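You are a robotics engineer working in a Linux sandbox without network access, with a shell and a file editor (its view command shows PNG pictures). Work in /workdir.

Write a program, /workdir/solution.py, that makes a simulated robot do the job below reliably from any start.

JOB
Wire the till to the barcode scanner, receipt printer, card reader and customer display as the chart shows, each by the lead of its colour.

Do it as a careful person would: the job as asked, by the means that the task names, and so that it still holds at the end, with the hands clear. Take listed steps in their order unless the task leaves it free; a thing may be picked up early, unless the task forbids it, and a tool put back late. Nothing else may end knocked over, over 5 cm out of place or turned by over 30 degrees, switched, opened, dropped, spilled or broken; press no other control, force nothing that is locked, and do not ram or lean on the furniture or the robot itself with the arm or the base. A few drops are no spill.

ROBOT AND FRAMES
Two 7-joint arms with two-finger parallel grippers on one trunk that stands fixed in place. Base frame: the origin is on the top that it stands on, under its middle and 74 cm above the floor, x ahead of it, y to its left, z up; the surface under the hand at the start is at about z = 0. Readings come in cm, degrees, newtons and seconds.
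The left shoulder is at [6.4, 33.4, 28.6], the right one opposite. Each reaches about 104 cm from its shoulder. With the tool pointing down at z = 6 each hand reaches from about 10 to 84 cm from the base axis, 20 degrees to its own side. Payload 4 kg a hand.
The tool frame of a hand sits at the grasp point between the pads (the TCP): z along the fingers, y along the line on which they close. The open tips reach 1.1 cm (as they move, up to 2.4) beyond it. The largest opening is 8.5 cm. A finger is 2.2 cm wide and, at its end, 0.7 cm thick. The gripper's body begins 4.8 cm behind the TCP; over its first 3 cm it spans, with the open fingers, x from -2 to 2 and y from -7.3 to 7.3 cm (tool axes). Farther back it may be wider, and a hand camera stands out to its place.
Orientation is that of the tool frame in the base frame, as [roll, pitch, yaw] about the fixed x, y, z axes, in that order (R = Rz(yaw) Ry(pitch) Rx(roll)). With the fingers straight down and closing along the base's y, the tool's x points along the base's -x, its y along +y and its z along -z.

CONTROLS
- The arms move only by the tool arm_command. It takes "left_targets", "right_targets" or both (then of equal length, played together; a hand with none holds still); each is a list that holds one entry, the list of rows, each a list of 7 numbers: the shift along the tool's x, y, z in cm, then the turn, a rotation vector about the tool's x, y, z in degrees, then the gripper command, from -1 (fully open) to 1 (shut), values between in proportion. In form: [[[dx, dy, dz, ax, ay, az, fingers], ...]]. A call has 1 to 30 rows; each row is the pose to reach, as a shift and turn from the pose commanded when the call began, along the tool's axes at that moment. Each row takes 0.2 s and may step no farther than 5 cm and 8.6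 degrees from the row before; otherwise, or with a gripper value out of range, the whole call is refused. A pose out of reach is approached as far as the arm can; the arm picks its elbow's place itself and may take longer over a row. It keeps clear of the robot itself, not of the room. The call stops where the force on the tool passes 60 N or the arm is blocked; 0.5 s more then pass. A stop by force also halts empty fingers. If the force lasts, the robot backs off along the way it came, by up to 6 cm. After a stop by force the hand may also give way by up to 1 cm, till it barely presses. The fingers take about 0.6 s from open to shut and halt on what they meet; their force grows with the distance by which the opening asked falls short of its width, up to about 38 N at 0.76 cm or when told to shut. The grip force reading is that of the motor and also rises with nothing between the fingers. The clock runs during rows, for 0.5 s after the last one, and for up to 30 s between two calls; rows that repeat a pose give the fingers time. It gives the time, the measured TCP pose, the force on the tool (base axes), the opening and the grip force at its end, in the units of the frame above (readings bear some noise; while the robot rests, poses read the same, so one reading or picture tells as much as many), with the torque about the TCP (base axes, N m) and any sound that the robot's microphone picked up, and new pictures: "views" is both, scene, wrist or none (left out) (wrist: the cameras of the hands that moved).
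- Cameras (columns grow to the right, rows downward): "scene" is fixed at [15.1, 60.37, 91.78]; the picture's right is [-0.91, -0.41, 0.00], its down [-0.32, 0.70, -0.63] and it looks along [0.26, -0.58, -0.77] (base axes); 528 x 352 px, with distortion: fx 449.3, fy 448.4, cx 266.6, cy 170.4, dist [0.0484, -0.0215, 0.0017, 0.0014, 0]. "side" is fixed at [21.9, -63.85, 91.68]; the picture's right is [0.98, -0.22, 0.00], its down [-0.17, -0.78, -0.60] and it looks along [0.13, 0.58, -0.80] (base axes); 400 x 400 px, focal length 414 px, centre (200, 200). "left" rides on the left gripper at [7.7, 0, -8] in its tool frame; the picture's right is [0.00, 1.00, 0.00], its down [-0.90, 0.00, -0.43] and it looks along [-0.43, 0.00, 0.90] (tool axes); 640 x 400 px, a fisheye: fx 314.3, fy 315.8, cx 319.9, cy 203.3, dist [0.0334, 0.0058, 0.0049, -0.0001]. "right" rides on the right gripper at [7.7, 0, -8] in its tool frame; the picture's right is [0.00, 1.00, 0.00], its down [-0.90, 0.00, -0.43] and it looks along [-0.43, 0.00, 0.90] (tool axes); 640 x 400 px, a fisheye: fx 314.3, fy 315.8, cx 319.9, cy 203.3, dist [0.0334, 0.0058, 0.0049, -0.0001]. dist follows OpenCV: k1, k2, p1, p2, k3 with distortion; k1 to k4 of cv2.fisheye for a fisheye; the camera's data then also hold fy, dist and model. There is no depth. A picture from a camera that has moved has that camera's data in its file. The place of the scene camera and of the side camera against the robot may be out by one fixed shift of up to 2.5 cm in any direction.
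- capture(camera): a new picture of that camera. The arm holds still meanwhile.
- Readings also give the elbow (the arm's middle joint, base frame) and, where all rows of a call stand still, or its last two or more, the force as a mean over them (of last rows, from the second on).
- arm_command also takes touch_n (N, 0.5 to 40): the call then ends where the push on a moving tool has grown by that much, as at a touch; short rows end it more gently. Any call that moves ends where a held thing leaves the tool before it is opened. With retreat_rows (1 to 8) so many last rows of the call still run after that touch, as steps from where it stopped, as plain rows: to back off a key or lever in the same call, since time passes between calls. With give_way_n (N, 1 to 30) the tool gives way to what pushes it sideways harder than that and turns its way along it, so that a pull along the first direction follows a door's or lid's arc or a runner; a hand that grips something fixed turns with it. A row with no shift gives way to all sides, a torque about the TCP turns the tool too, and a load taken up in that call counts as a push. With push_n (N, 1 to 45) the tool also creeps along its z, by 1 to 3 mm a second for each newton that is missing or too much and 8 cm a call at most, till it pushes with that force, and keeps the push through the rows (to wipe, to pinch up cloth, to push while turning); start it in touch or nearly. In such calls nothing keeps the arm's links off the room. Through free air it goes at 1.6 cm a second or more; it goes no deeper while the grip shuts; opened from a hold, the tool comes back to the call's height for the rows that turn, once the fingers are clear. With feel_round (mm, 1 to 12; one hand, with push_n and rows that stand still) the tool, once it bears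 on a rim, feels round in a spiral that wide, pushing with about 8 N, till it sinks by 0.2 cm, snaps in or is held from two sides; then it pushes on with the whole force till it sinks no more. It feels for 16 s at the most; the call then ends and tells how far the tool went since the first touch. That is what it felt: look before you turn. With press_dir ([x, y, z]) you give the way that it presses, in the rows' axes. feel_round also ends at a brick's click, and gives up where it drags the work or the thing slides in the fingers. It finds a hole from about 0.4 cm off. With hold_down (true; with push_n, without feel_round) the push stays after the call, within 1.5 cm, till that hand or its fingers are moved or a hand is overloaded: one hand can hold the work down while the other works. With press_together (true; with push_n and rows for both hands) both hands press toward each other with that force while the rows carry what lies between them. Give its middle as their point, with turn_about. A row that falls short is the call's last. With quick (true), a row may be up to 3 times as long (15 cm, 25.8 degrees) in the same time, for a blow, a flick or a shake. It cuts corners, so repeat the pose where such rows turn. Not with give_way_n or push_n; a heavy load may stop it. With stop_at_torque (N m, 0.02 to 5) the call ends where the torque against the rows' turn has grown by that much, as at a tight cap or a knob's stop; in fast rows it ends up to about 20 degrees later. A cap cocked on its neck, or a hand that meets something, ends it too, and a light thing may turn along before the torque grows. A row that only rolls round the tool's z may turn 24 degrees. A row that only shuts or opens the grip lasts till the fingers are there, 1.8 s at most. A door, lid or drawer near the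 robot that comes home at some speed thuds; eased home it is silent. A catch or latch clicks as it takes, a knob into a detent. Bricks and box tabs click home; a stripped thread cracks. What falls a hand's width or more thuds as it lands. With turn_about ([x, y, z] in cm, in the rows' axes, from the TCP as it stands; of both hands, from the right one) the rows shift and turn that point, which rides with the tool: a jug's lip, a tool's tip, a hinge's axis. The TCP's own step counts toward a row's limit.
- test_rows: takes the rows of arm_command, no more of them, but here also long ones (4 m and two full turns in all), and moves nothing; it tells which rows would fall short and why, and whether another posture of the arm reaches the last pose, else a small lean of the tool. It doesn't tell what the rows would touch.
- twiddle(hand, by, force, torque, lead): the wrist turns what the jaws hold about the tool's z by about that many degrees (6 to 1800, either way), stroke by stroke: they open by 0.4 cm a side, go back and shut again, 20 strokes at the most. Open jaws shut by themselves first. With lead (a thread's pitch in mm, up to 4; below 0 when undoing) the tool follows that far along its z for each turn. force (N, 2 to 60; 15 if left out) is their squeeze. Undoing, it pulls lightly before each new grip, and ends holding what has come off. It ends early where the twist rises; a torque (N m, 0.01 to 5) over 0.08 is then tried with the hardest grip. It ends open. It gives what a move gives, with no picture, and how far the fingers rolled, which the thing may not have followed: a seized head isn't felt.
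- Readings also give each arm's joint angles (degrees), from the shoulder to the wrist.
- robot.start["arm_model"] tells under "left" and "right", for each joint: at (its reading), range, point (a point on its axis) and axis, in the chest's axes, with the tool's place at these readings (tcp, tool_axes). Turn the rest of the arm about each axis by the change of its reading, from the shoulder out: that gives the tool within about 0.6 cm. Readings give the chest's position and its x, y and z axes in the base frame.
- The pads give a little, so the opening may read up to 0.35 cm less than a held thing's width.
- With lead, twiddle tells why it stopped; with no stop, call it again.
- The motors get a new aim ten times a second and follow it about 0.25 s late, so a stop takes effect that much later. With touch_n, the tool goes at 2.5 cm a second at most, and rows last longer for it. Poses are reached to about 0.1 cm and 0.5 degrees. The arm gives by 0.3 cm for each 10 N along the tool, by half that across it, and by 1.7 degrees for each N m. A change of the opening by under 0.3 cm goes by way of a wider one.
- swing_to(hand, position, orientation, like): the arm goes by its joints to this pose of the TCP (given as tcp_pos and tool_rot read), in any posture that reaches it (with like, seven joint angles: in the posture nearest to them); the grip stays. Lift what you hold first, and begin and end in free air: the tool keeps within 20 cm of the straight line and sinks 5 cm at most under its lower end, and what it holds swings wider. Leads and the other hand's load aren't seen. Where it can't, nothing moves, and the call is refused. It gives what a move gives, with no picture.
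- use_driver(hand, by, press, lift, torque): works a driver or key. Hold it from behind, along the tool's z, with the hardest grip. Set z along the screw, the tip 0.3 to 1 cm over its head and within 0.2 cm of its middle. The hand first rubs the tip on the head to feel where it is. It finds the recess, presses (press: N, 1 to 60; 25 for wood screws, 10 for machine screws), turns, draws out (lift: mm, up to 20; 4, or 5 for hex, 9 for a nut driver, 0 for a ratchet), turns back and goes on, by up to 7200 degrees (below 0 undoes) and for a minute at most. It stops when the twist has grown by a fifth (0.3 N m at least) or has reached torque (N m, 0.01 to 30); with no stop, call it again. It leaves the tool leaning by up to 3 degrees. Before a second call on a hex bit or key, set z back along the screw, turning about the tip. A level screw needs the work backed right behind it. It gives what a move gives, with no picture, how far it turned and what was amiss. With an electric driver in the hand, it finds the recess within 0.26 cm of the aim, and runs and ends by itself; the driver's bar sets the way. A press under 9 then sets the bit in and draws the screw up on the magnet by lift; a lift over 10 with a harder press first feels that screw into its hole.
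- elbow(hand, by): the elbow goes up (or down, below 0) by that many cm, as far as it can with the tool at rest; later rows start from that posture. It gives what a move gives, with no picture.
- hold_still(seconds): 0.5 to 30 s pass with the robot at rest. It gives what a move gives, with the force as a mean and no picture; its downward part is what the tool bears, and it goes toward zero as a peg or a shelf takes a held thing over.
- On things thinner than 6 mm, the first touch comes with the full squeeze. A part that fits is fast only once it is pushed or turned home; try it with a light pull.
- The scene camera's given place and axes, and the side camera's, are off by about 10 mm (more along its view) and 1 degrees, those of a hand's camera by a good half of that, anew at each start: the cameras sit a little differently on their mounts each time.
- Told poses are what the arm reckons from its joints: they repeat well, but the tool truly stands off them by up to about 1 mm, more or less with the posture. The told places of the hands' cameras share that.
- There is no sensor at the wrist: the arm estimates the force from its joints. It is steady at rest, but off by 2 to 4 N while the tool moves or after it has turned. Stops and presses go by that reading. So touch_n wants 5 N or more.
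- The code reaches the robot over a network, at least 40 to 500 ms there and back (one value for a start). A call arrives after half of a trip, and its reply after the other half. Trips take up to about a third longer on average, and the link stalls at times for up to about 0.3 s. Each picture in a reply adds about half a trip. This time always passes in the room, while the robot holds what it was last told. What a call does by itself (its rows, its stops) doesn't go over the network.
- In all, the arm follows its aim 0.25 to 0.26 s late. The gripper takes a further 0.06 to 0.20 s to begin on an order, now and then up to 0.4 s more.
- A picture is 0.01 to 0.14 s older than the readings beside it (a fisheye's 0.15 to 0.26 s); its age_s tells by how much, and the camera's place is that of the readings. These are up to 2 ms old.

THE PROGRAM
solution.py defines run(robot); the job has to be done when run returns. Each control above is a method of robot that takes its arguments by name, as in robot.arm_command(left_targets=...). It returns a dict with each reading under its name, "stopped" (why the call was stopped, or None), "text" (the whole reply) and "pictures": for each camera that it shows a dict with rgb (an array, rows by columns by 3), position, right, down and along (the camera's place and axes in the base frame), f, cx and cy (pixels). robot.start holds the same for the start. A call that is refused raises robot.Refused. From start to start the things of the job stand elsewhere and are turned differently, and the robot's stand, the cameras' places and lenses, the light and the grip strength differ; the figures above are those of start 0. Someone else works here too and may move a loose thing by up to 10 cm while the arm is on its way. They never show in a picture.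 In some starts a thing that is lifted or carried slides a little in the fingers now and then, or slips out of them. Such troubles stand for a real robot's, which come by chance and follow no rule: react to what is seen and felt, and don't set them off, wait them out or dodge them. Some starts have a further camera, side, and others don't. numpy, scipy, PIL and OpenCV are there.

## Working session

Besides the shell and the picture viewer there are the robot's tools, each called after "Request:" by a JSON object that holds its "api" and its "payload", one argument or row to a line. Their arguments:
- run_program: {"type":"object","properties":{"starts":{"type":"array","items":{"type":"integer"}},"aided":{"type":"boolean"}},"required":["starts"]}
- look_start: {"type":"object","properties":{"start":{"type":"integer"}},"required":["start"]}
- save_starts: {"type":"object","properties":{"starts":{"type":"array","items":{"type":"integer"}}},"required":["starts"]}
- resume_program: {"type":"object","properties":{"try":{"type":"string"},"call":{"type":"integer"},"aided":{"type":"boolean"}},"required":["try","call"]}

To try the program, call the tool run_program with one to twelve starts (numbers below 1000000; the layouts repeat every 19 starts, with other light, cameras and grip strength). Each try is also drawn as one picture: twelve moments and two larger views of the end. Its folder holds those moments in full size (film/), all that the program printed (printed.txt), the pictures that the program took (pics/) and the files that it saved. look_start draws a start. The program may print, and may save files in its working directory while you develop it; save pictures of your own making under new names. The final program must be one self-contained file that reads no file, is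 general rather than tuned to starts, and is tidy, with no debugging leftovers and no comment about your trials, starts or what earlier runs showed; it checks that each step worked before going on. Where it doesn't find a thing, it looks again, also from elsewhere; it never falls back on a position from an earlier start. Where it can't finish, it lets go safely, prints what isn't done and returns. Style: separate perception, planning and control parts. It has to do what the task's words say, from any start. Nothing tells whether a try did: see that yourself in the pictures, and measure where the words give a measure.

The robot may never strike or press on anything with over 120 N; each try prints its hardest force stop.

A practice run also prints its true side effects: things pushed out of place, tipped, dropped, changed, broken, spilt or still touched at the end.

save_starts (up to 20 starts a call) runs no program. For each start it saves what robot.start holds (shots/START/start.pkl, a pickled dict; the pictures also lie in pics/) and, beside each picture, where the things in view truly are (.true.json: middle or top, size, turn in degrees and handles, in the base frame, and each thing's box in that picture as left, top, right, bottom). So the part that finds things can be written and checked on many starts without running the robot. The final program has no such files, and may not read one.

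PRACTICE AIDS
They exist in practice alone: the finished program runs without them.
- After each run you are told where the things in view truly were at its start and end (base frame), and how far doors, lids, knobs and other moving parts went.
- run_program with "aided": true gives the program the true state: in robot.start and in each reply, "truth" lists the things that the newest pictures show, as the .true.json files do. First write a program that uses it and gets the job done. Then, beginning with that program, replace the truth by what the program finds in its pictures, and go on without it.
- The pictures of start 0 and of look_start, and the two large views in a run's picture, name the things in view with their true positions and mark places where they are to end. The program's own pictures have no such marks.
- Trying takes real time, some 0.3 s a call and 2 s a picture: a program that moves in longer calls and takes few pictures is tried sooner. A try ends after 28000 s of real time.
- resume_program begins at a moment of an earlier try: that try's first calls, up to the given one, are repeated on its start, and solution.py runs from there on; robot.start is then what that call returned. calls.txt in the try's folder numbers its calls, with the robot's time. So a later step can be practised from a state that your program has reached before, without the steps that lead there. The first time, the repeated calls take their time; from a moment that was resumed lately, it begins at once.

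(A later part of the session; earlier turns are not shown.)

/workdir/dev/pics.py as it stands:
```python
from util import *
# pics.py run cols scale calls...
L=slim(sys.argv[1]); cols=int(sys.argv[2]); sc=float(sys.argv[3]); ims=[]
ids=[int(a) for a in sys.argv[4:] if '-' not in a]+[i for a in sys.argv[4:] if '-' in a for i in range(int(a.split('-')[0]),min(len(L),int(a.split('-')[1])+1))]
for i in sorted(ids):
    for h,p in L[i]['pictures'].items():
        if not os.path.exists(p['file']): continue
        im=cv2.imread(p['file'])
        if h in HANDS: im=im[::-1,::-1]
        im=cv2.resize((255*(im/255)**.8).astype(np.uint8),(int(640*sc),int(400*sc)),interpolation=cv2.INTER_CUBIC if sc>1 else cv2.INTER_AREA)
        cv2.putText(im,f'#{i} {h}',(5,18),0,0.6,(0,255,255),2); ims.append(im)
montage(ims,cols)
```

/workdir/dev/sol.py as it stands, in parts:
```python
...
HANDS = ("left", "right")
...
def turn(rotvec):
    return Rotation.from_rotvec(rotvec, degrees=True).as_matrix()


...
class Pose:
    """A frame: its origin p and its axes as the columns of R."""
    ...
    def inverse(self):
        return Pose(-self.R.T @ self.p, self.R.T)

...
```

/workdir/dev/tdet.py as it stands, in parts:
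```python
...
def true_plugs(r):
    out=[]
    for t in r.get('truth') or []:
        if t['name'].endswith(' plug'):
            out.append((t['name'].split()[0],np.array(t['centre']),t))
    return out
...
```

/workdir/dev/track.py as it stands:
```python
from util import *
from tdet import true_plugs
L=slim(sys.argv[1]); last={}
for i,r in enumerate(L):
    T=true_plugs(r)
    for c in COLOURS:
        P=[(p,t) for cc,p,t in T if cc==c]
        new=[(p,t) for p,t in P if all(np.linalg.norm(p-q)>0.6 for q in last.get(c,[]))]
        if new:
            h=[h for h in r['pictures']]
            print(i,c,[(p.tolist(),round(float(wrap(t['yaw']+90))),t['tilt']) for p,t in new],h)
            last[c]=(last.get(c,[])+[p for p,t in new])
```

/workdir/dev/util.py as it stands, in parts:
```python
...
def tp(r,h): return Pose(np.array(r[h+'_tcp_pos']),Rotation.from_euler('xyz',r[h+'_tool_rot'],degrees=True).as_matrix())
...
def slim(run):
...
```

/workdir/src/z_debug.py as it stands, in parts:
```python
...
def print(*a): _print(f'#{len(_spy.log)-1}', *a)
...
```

View /tmp/a.png

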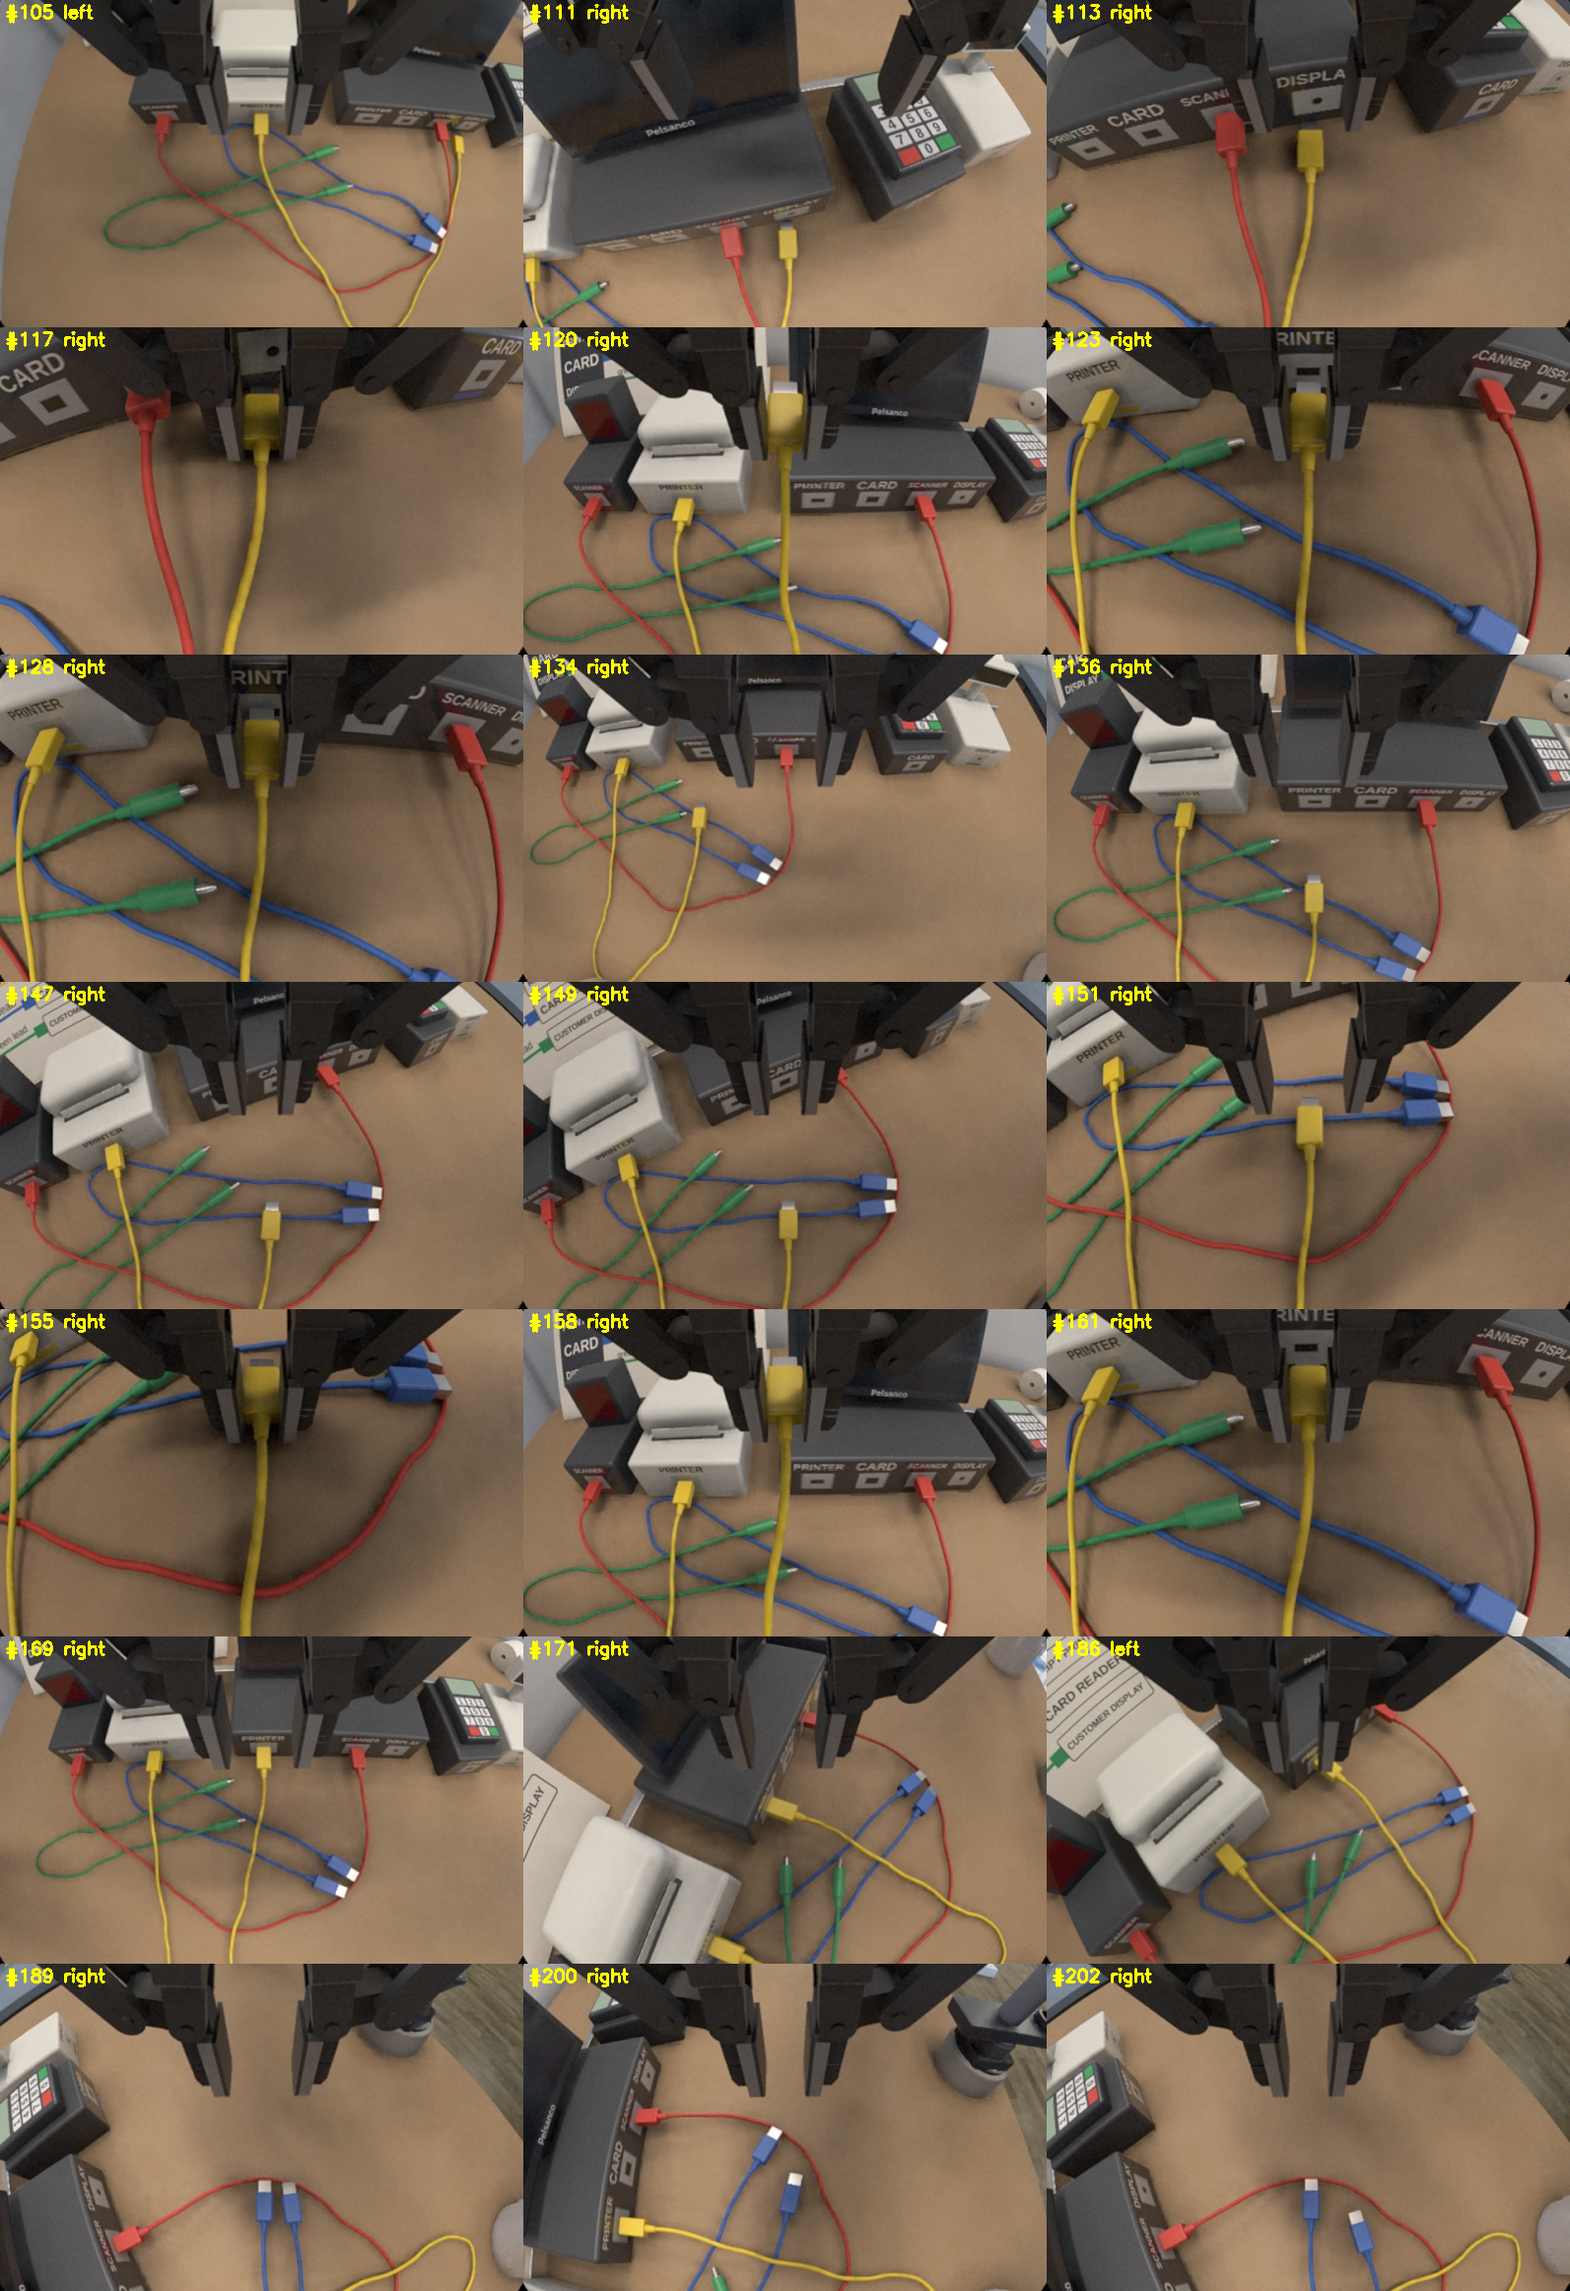

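```bash
cd /workdir; cat > dev/inhand.py <<'E'
from util import *
from tdet import true_plugs
def tpose(t):
    # tilt 90 = level, >90 = tip up
    return Pose(np.array(t['centre']),turn([0,0,t['yaw']+90])@turn([0,90-t['tilt'],0]))
if __name__=='__main__':
  for run in sys.argv[1:]:
    L=slim(run); last=None
    for i,r in enumerate(L):
        for h in HANDS:
            if 1.0<r[h+'_width']<1.8 and r[h+'_finger_force']>10:
                T=tp(r,h)
                for c,p,t in true_plugs(r):
                    if np.linalg.norm(p-T.p)<3.5:
                        rel=T.inverse()@tpose(t); x=rel.R[:,0]
                        cur=np.r_[rel.p,np.degrees(np.arctan2(-x[2],-x[0])),np.degrees(np.arctan2(x[1],-x[0]))]
                        new=last is None or i>last[0]+1 or c!=last[2]
                        if new or np.linalg.norm(cur[:3]-last[1][:3])>0.17 or abs(cur[3]-last[1][3])>2.2:
                            print(run,i,'NEW' if new else '   ',h,c,cur.round(1),r[h+'_width'],r[h+'_finger_force'],r['call'][0],T.p.round(1),r[h+'_contact_force'],r.get('heard') or '')
                            last=[i,cur,c]
                        last[0]=i
E
python dev/inhand.py 8s12 8s2 8s5
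```

```text
8s12 29 NEW left red [-0.4  0.   2.  -0.   0.1] 1.72 41.7 arm_command [27.3  1.5  2.6] [0.7, 0.6, 0.1] 
8s12 50 NEW left red [-0.5 -0.   1.9  0.1 -0.3] 1.68 41.8 arm_command [22.   1.5  2.5] [-0.4, 0.4, 0.0] 
8s12 64 NEW left red [-0.4 -0.   1.9  0.   0.9] 1.72 41.8 arm_command [21.6  2.   2.5] [1.0, -0.8, -0.4] 
8s12 90 NEW left yellow [-0.4 -0.   2.   0.1  0.2] 1.68 41.6 arm_command [35.8  0.4  2.6] [-0.8, -0.2, 0.2] 
8s12 97     left yellow [-0.5 -0.   2.1  2.8  0.4] 1.68 42.2 arm_command [38.7 32.3  4.9] [-3.8, 1.6, 0.2] 
8s12 116 NEW right yellow [-1.  -0.   2.  -0.4 -1.3] 1.72 42.2 arm_command [39.6  2.5  2.6] [-0.5, -1.7, 0.0] 
8s12 118     right yellow [-1.   0.1  2.2 13.6  0.7] 1.72 41.6 arm_command [39.6  2.4 12. ] [-1.1, 0.0, -0.4] 
8s12 126     right yellow [-1.   0.   2.1 16.5  0.2] 1.72 42.2 arm_command [39.9 18.9  4.6] [-20.1, -4.5, 2.5] 
8s12 129     right yellow [-1.   0.   2.2 13.1 -0. ] 1.68 41.2 arm_command [32.7 18.8  4.6] [0.1, -0.3, -1.3] 
8s12 154 NEW right yellow [-1.1 -0.   1.6  2.8 -0.8] 1.72 41.5 arm_command [28.5 20.2  2.5] [0.2, -1.5, -0.1] 
8s12 156     right yellow [-1.2 -0.   1.5  6.9  0.2] 1.68 41.3 arm_command [28.5 20.2 12. ] [0.2, -0.1, -0.5] 
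8s12 162     right yellow [-1.2 -0.   1.8  7.3 -0.1] 1.68 42.0 arm_command [39.1 18.7  4.8] [0.3, -0.1, 0.0] 
8s12 207 NEW right blue [-0.8 -0.1  1.8 -0.   0.2] 1.6 41.6 arm_command [29.3 11.   2.5] [-0.9, 1.0, 0.4] 
8s12 210     right blue [-0.7  0.1  1.8  3.   0.3] 1.6 41.6 swing_to [35.8 15.9 18. ] [1.2, 2.4, -1.3] 
8s12 228 NEW right blue [-1.1 -0.   1.8 -0.3  0.4] 1.6 42.0 arm_command [26.8 16.5  2.5] [-1.7, 0.4, 0.5] 
8s2 33 NEW left yellow [-0.4 -0.1  1.9  0.   0.1] 1.72 41.4 arm_command [28.3  9.2  2.5] [-0.8, 1.3, 1.2] 
8s2 58 NEW left yellow [-0.5 -0.   1.9 -0.  -0. ] 1.72 41.3 arm_command [35.2  9.2  2.6] [-1.0, 1.4, -0.8] 
8s2 84 NEW right green [-0.7  0.1  2.   1.2 -0.1] 1.16 41.3 arm_command [41.1 23.5  2.6] [-1.2, 1.2, -0.8] 
8s2 172 NEW right red [-0.4 -0.   1.9 -0.1  0.5] 1.68 41.7 arm_command [25.8 20.8  2.5] [0.5, -0.3, 0.3] 
8s2 182     right red [-0.6 -0.   2.   0.3 -0.2] 1.68 41.4 arm_command [40.5 12.8  4.8] [-12.9, 14.3, -2.2] snap
8s2 219 NEW left red [-0.4 -0.   1.9  0.   0.6] 1.72 42.1 arm_command [30.1 17.8  2.5] [0.2, 0.2, 1.4] 
8s2 222     left red [-0.5 -0.   2.   2.5 -0.7] 1.68 41.8 swing_to [55.8 38.5 16.5] [-1.9, -2.6, 1.4] 
8s2 241 NEW left blue [ 1.5  0.1  1.8 -0.4 -0.6] 1.59 42.0 arm_command [46.6 32.5  2.6] [0.2, -0.4, 0.2] 
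8s2 242     left blue [ 1.8  0.   2.7  0.1 -0.1] 1.59 41.4 arm_command [45.2 29.8  3.7] [1.4, -0.4, -1.8] 
8s5 28 NEW left yellow [-0.2 -0.   1.9 -0.   0.3] 1.72 37.2 arm_command [37.4  4.5  2.6] [1.4, 0.3, 1.5] 
8s5 50 NEW right yellow [-1.2  0.   2.  -0.  -0.1] 1.72 37.9 arm_command [28.7 24.3  2.6] [-1.0, -1.4, 0.3] 
8s5 67 NEW left yellow [-0.3 -0.1  1.9 -0.1 -0.4] 1.68 37.9 arm_command [27.7 19.8  2.5] [0.7, 0.1, 1.4] 
8s5 95 NEW right green [-0.6 -0.   2.   0.1  0.4] 1.21 37.7 arm_command [32.6 17.8  2.6] [-1.0, 0.5, 0.5] 
8s5 188 NEW right green [-0.6 -0.   2.   2.   0.1] 1.21 37.8 arm_command [35.7 22.4  2.6] [-0.4, -0.3, 0.5] 
8s5 281 NEW left blue [-0.6  0.1  1.9 -0.1  0.1] 1.6 36.8 arm_command [34.8 29.5  2.6] [0.9, 0.1, 1.4] 
8s5 333 NEW right blue [-1.6 -0.   1.9  0.  -0.1] 1.64 38.0 arm_command [29.3 25.3  2.6] [-0.5, 0.6, 1.2] 
8s5 502 NEW left red [ 1.3  0.   1.9 -0.2  0.1] 1.68 37.9 arm_command [20.4  2.3  2.5] [0.4, -0.4, 0.0] 
8s5 516 NEW left red [-0.3  0.   1.9 -4.9  0.6] 1.72 38.2 arm_command [25.7 10.4  2.6] [1.0, -2.1, 1.0] 
```

```bash
cd /workdir; cut -c1-170 runs/008_start2/printed.txt | grep -v "arm_command snap\|  sight\|line up" | head -60; echo; cut -c1-170 runs/008_start5/printed.txt | grep -v "arm_command snap\|  sight\|line up" | head -90
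```

```text
#8 row view [14. -5. 18.] 6 False
#12 row view [61. 42. 18.] 6 True
#14 row view [71. 51. 18.] 7 True
#17 row view [50. 30. 18.] 7 True
#22 row view [28.  9. 18.] 7 True
#22 ('red', 'till') [41.61 11.83  2.81] -45.5 0.07
#22 ('red', 'device') [67.3  38.33  2.81] -44.7 0.07
#22 ('yellow', 'till') [49.86 19.93  2.81] -45.5 0.07
#22 ('yellow', 'device') [60.11 28.    2.8 ] -44.9 0.06
#22 ('blue', 'till') [45.73 15.9   2.81] -45.5 0.07
#22 ('blue', 'device') [29.38 -2.69  2.81] -45.4 0.07
#22 ('green', 'till') [37.47  7.75  2.81] -45.5 0.07
#22 ('green', 'device') [ 19.85 -12.18   2.8 ] -45.0 0.08
#22 ('green', 'till') [45.6 23.1  0.6] 71 ('left', 7.6, array([ -30.,   32.,  -57.,  104., -149.,  -61., -110.]))
#26   SETBACK the green plug isn't where it was
#26 ('yellow', 'device') [28.2  9.6  0.5] 66 ('left', 7.8, array([ -15.,   22.,  -70.,  122., -154.,  -54., -136.]))
#30   lie [-0.05 -0.01  0.14 -0.77  0.77 -0.12] 0.94 0.94 crowd 0.0 3.3 [-0.35  0.   -0.55]
#44   push [ 0.01  0.11  0.   -0.2   1.    0.06] [-16.1, 9.8, 7.8] snap
#51 ('yellow', 'till') [35.2  9.   0.6] -36 ('left', 4.6, array([   1.,   33.,  -57.,  103., -149.,  -61.,  -33.]))
#55   lie [-0.13 -0.    0.3   0.41 -3.12  0.04] 0.94 0.94 crowd 0.0 3.3 [-0.35 -0.   -0.55]
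#69   push [-0.04  0.1   0.    0.1   1.2  -0.13] [-14.8, 15.4, 5.0] snap
#73 ('green', 'till') [40.6 22.9  0.6] -109 ('right', 4.1, array([55., 48., -6., 56.,  5., 76., 11.]))
#81   lie [-0.05 -0.01  0.15 -0.    6.26  0.3 ] 0.94 0.94 crowd 0.0 2.8 [-0.35  0.   -0.6 ]
#94   push [ 0.28 -0.28 -0.01 -0.11  1.    0.77] [-15.3, 9.5, -1.3] snap
#98 ('green', 'device') [44.7 18.1  0.6] -137 None
#100   rake [50.39 22.89  2.58] [46.26 27.1   2.58] left
      #107 arm_command None stopped in row 8 (left hand): the force on the tool changed by as much as was asked; the commanded pose now lies on the row's line, as far alo
#115 ('green', 'device') [43.5 19.7  0.6] -127 None
#117   rake [44.84 18.69  2.58] [42.15 21.43  2.58] left
#128 ('green', 'device') [40.6 22.2  0.6] -150 None
#130   SETBACK there is no way to get at the green plug
#130 ('green', 'device') [40.6 22.2  0.6] -150 None
#132   SETBACK there is no way to get at the green plug
#132 ('green', 'device') [40.6 22.2  0.6] -150 None
#134   SETBACK there is no way to get at the green plug
#134 ('red', 'till') [33.7 24.6  0.6] 74 ('left', 8.0, array([-15.,   9., -27., 124.,   6.,  48.,  91.]))
#138   shift [ -5.9   0.4  -0.6   0.    0.  -15. ] 1.6 0.12 [31.8 19.1  0. ] [27.1 17.3  2.4] left
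#142   width 0.28
      #145 arm_command None stopped in row 6 (left hand): the force on the tool changed by as much as was asked; the commanded pose now lies on the row's line, as far alo
#149 ('red', 'till') [31.5 21.6  0.6] 63 ('left', 5.0, array([ 16.,   7.,  -0., 126.,   0.,  47., 101.]))
#151   shift [-3.4  0.1 -0.6  0.   0.  -3. ] 2.4 0.12 [28.1 20.6  0. ] [23.3 19.   2.4] right
#158   width 0.24
#165 ('red', 'till') [26.1 21.   0.6] 37 ('right', 1.6, array([ 57.,  49., -26.,  59.,  20.,  76., 138.]))
#169   lie [-0.06 -0.01  0.14 -0.14 -2.16 -0.15] 0.94 0.94 crowd 0.0 3.3 [-0.35  0.   -0.55]
#182   push [-0.09 -0.06  0.05 -0.01  1.3   0.67] [-12.9, 14.3, -2.2] snap
#186 ('red', 'device') [32.9 21.7  0.6] 73 ('left', 14.4, array([ -45.,   21.,  -76.,  125., -154.,  -53., -119.]))
#193   shift [ -4.8   0.5  -0.6   0.    0.  -21. ] 1.6 0.02 [30.9 17.   0. ] [26.1 15.8  2.4] right
#200   width 0.28
#207 ('red', 'device') [30.3 17.9  0.6] 44 ('left', 9.2, array([ -35.,   25.,  -79.,  123., -150.,  -55., -105.]))
#216   lie [-0.07  0.    0.19  0.53 -1.4   0.07] 0.9 0.9 crowd 0.07 3.3 [-0.35  0.   -0.55]
#230   push [ 2.28  0.21 -0.05 -0.1   0.7   0.14] [-8.6, 4.9, 1.3] snap
#234 ('blue', 'till') [47.1 34.1  0.7] -116 ('left', 5.4, array([ -38.,   31.,  -60.,  107., -149.,  -60.,   81.]))
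#237   shift [ 1.8  0.  -0.7  0.   0.  -0. ] 2.5 0.0 [46.5 32.5  0. ] [45.7 28.5  2.5] left
#241   width 1.59
      #244 arm_command None stopped in row 4 (left hand): the force on the tool changed by as much as was asked; the commanded pose now lies on the row's line, as far alo
#250 ('blue', 'till') [46.1 30.3  0.7] -109 ('left', 4.9, array([ -32.,   31.,  -60.,  107., -149.,  -60.,   68.]))
#252   shift [-5.5 -0.  -0.7  0.   0.  -0. ] 2.4 0.7 [48.1 35.8  0. ] [51.3 38.9  2.4] left
#256   width 0.32
#263 open: [('blue', 'till'), ('blue', 'device'), ('green', 'device')]
wall 1436 cpu 102 sim 707.4 calls 264 pics 62

#9 row view [ 34. -36.  18.] 8 True
#12 row view [32. 58. 18.] 8 True
#14 row view [32. 26. 18.] 8 True
#16 row view [ 32. -18.  18.] 8 True
#16 ('red', 'till') [42.75  7.22  2.81] -0.1 0.08
#16 ('red', 'device') [39.77 45.48  2.8 ] -1.6 0.07
#16 ('yellow', 'till') [42.78 18.83  2.81] -0.1 0.08
#16 ('yellow', 'device') [42.79 32.53  2.8 ] 0.2 0.07
#16 ('blue', 'till') [42.76 13.04  2.8 ] -0.1 0.08
#16 ('blue', 'device') [ 39.87 -11.22   2.8 ] -5.3 0.07
#16 ('green', 'till') [42.76  1.43  2.8 ] -0.1 0.07
#16 ('green', 'device') [ 41.17 -24.15   2.79] 0.8 0.06
#16 ('yellow', 'till') [37.1  4.7  0.5] 121 ('left', 6.8, array([ 51.,  19.,  14., 110.,  -6.,  52.,  25.]))
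#25   lie [-0.03  0.    0.05  0.   -3.64  0.01] 0.95 0.95 crowd 0.0 2.8 [-0.35 -0.   -0.55]
#38   push [ 0.21  0.03  0.02 -0.2   1.5  -0.03] [-18.6, -2.3, 8.7] snap
#42 ('yellow', 'device') [28.1 25.4  0.6] 108 None
#44   shift [-1.3  0.  -0.6  0.   0.   0. ] 2.45 0.14 [28.6 24.3  0. ] [27.8 18.7  2.5] right
#50   width 1.72
#57 ('yellow', 'device') [27.9 20.   0.6] 95 ('left', 11.2, array([ 23.,   1.,   0., 133.,   0.,  46.,  63.]))
#64   lie [ 0.05 -0.   -0.15 -0.12 -1.6  -0.  ] 0.94 0.94 crowd 0.0 3.3 [-0.35  0.   -0.55]
#79   push [ 0.23  0.02 -0.    0.2   1.2  -0.15] [-20.4, -1.9, 7.0] snap
#83 ('green', 'till') [32.6 17.2  0.6] -62 ('right', 4.7, array([ 50.,  39., -15.,  76.,  10.,  67.,  52.]))
#92   lie [-0.06 -0.    0.16 -0.    5.25  0.13] 0.95 0.95 crowd 0.02 2.8 [-0.35 -0.   -0.6 ]
#105   push [ 0.02 -0.07 -0.09 -0.3   1.7   0.27] [-18.2, -3.4, 5.9] snap
#138 ('green', 'device') [37.9 18.4  0.6] -64 ('right', 4.9, array([ 62.,  44.,  14.,  66., -10.,  71.,  68.]))
#140   shift [ -3.    0.1  -0.6   0.    0.  -12. ] 1.6 0.07 [36.9 21.2  0. ] [33.9 24.6  2.4] right
#144   width 0.55
#181 ('green', 'device') [35.7 22.   0.6] -53 ('right', 5.1, array([ 64.,  47.,  13.,  59., -10.,  75.,  74.]))
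#185   lie [-0.1  -0.01  0.25  0.    5.45  0.15] 0.95 0.95 crowd 0.07 2.8 [-0.35  0.   -0.6 ]
#200   push [ 1.5   0.02 -0.04  0.1   1.1   0.01] [-16.1, 0.7, 7.3] snap
#233 ('red', 'till') [21.9  3.2  0.6] 122 ('left', 5.0, array([ 63.,   9.,  -0., 123.,  -0.,  48.,  -5.]))
#238   SETBACK the red plug isn't where it was
#271 ('blue', 'till') [34.9 29.3  0.7] -86 ('left', 12.4, array([ -42.,   22.,  -72.,  123., -154.,  -53.,   40.]))
#278   lie [-0.05  0.01  0.19  0.86  9.26  0.21] 0.88 0.89 crowd 0.05 3.2 [-0.35 -0.   -0.7 ]
#291   push [ 0.08  0.03  0.04  0.3   1.1  -0.34] [-20.5, -1.3, 8.5] snap
#320 ('blue', 'device') [30.4 24.6  0.7] -29 ('right', 5.1, array([61., 49., -6., 55.,  5., 77., 84.]))
#330   lie [-0.02  0.04  0.08  4.4   3.64  0.72] 0.83 0.84 crowd 0.07 3.2 [-1.3  0.  -0.7]
#344   push [ 1.92 -0.08 -0.08 -0.1   0.2  -0.26] [-5.1, 1.1, 2.6] 
#345   push [ 2.62 -0.12 -0.12 -0.3   1.1   0.04] [-19.6, 1.4, 7.0] snap
#374 ('red', 'till') [21.6  3.1  0.5] 139 ('left', 7.2, array([ 18.,  15., -57., 123.,  16.,  50., -43.]))
#379   SETBACK the red plug isn't where it was
#404 ('red', 'device') [21.4  3.   0.5] 146 None
#406   shift [ -3.3   0.5  -0.5   0.    0.  -27. ] 1.6 0.07 [23.8  0.7  0. ] [20.9 -1.9  2.4] left
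#410   width 0.66
      #413 arm_command None stopped in row 6 (left hand): the force on the tool changed by as much as was asked; the commanded pose now lies on the row's line, as far alo
#417 ('red', 'device') [20.9  3.4  0.6] 101 None
#419   shift [-6.4  0.  -0.6  0.   0.   0. ] 1.6 0.58 [22.1 -2.8  0. ] [29.9 10.1  2.4] left
      #424 arm_command None stopped in row 10 (left hand): the force on the tool changed by as much as was asked; the commanded pose now lies on the row's line, as far al
#424   SETBACK the left hand was held up on its way
#425 ('red', 'till') [23.   0.8  0.6] 50 ('left', 2.5, array([ 43.,  16., -16., 115.,   6.,  50.,  68.]))
#427   shift [-6.6 -1.5 -0.6  0.   0.  36. ] 1.6 0.1 [20.2 -4.9  0. ] [23.  -9.   2.4] left
#431   width 0.23
#465 ('red', 'till') [22.  -1.8  0.6] 91 ('left', 4.8, array([ 49.,  15., -17., 116.,   6.,  50.,  21.]))
#471   SETBACK the red plug isn't where it was
#496 ('red', 'device') [20.3  1.1  0.5] 99 None
#498   shift [ 1.2  0.  -0.5  0.   0.   0. ] 2.6 0.0 [20.3  2.3  0. ] [26.1 11.9  2.5] left
#502   width 1.68
#509 ('red', 'device') [25.8 10.8  0.6] 76 ('left', 12.0, array([ 12.,   7., -33., 127.,   5.,  47.,  56.]))
#513   lie [-0.02  0.01  0.05  1.32  1.58  0.17] 0.95 0.95 crowd 0.0 3.3 [-0.35 -0.   -0.55]
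#529   push [ 1.41  0.08  0.06 -0.2   0.6  -0.08] [-5.6, -1.3, 4.1] snap
#533 open: [('red', 'till')]
wall 2579 cpu 144 sim 1315.6 calls 534 pics 147
```

```bash
cd /workdir; python dev/pics.py 8s2 3 0.83 22 26 73 79 98 100 115 117 128 130 134 138 149 151 165 186 193 234 237 250 263; python dev/track.py 8s2 | grep -v ", 2\.[789]\]" | head -60
```

```text
0 red [([34.0, 24.6, 0.6], 73, 90), ([29.4, 26.0, 0.6], 73, 90)] ['scene', 'right', 'left', 'side']
0 yellow [([32.9, 7.8, 0.6], 67, 90), ([28.5, 9.6, 0.6], 67, 90)] ['scene', 'right', 'left', 'side']
0 blue [([47.5, 33.9, 0.7], -113, 90), ([43.1, 35.7, 0.7], -112, 90)] ['scene', 'right', 'left', 'side']
0 green [([45.5, 21.3, 0.6], -107, 90), ([40.9, 22.9, 0.6], -108, 90)] ['scene', 'right', 'left', 'side']
35 yellow [([28.5, 9.6, 10.1], 67, 90)] []
36 yellow [([43.6, 22.1, 13.1], 12, 97)] []
37 yellow [([35.6, 8.9, 0.6], -31, 90), ([58.0, 34.4, 16.2], -44, 105)] []
39 yellow [([56.8, 31.4, 7.8], -45, 90)] []
60 red [([31.3, 25.0, 0.6], 61, 90)] []
60 yellow [([35.5, 8.9, 10.1], -35, 90)] []
61 yellow [([41.7, 17.6, 13.1], -40, 97)] []
62 yellow [([47.8, 26.4, 16.2], -46, 105)] []
64 yellow [([46.6, 23.2, 7.9], -46, 90)] []
86 green [([40.9, 22.9, 10.0], -108, 91)] []
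87 green [([44.8, 17.7, 0.6], -138, 90), ([35.5, 13.9, 16.2], -42, 106)] []
89 green [([34.3, 11.1, 7.8], -46, 91)] []
108 green [([43.8, 20.0, 0.6], -100, 90)] []
121 green [([40.8, 22.3, 0.6], -150, 90)] []
143 red [([32.7, 21.9, 0.9], 70, 79)] []
144 red [([31.4, 21.2, 1.2], 51, 72), ([30.2, 23.6, 0.6], 62, 90)] []
145 red [([31.5, 21.2, 0.6], 46, 87)] []
159 red [([28.3, 21.0, 1.6], 59, 87)] []
160 red [([26.3, 21.1, 2.4], 37, 87)] []
161 red [([26.3, 20.9, 0.6], 35, 89)] []
174 red [([26.2, 21.0, 10.0], 37, 90)] []
175 red [([39.5, 18.2, 16.2], -45, 105)] []
177 red [([33.1, 21.4, 0.6], 71, 90), ([38.4, 15.1, 7.8], -45, 90)] []
201 red [([31.9, 18.6, 1.0], 59, 78)] []
202 red [([30.4, 18.3, 1.6], 46, 71)] []
203 red [([30.3, 18.3, 0.6], 33, 90)] []
221 red [([30.4, 18.0, 10.0], 44, 90)] []
222 red [([56.6, 38.1, 14.7], -23, 104)] []
223 red [([65.1, 44.7, 16.2], -44, 107)] []
225 red [([64.0, 41.6, 7.8], -44, 93)] []
242 blue [([46.0, 31.4, 1.0], -116, 90)] []
242 green [([40.9, 19.9, 0.6], -147, 90)] []
243 blue [([46.3, 30.2, 1.9], -108, 90)] []
243 green [([40.9, 19.0, 0.6], -145, 90)] []
244 blue [([46.3, 30.1, 0.7], -108, 90)] []
257 blue [([46.9, 33.3, 0.9], -114, 80)] []
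257 green [([42.4, 19.6, 0.6], -130, 90)] []
258 blue [([47.8, 34.4, 1.2], -131, 71)] []
```

View /tmp/a.png

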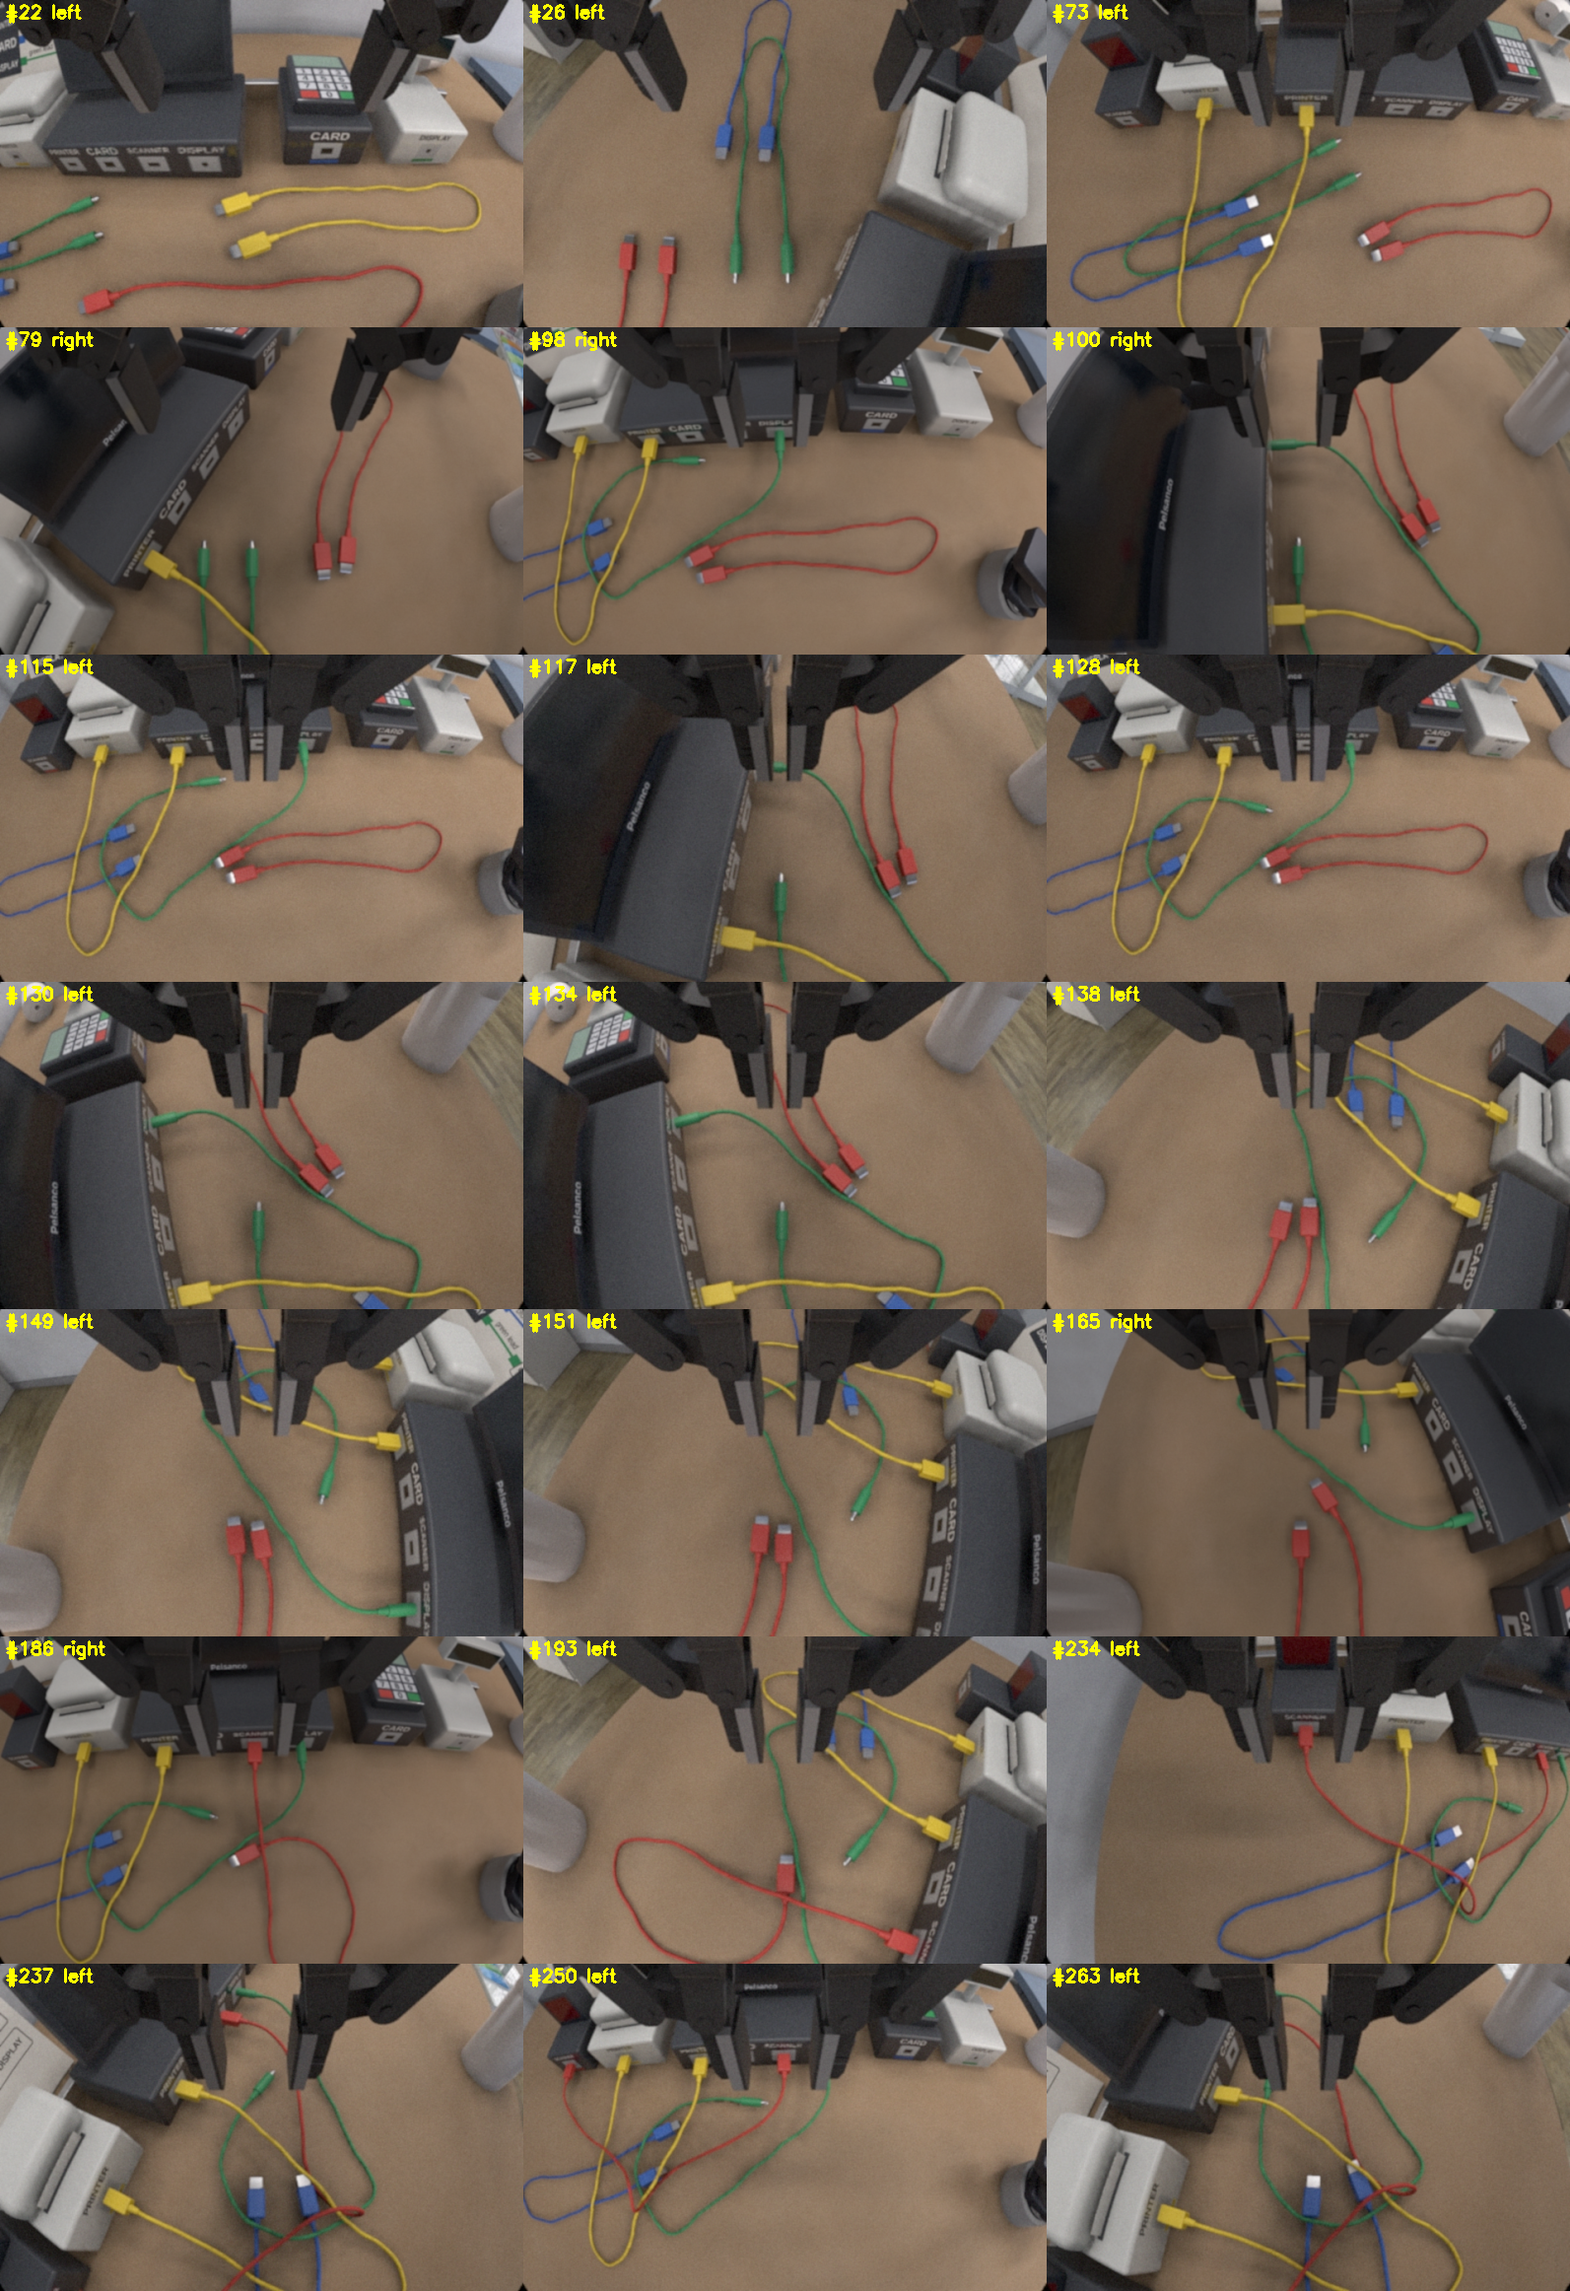

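```bash
cd /workdir; python dev/pics.py 8s5 3 0.83 42 44 109 112 138 140 151 204 233 238 271 295 320 374 379 404 406 417 419 425 427 438 465 471 496; python - <<'E'
import sys; sys.path.insert(0,'dev')
from util import *
L=slim('8s5'); print([i for i,r in enumerate(L) if r['pictures']])
E
```

```text
[0, 3, 6, 9, 12, 14, 16, 23, 25, 29, 32, 35, 42, 44, 57, 62, 64, 68, 73, 76, 83, 90, 92, 96, 99, 102, 109, 111, 116, 118, 121, 123, 126, 130, 133, 138, 140, 151, 153, 159, 161, 164, 166, 169, 173, 176, 181, 183, 185, 189, 194, 197, 204, 206, 212, 214, 216, 221, 223, 227, 231, 233, 238, 243, 249, 251, 254, 256, 259, 263, 266, 271, 276, 278, 282, 285, 288, 295, 297, 300, 303, 307, 309, 311, 315, 318, 320, 328, 330, 334, 338, 341, 349, 351, 355, 357, 361, 363, 365, 369, 372, 374, 379, 381, 385, 387, 389, 394, 396, 399, 402, 404, 406, 417, 419, 427, 438, 440, 443, 446, 448, 453, 455, 459, 463, 465, 471, 473, 477, 479, 481, 485, 487, 491, 494, 496, 498, 509, 511, 513, 517, 523, 526, 533]
```

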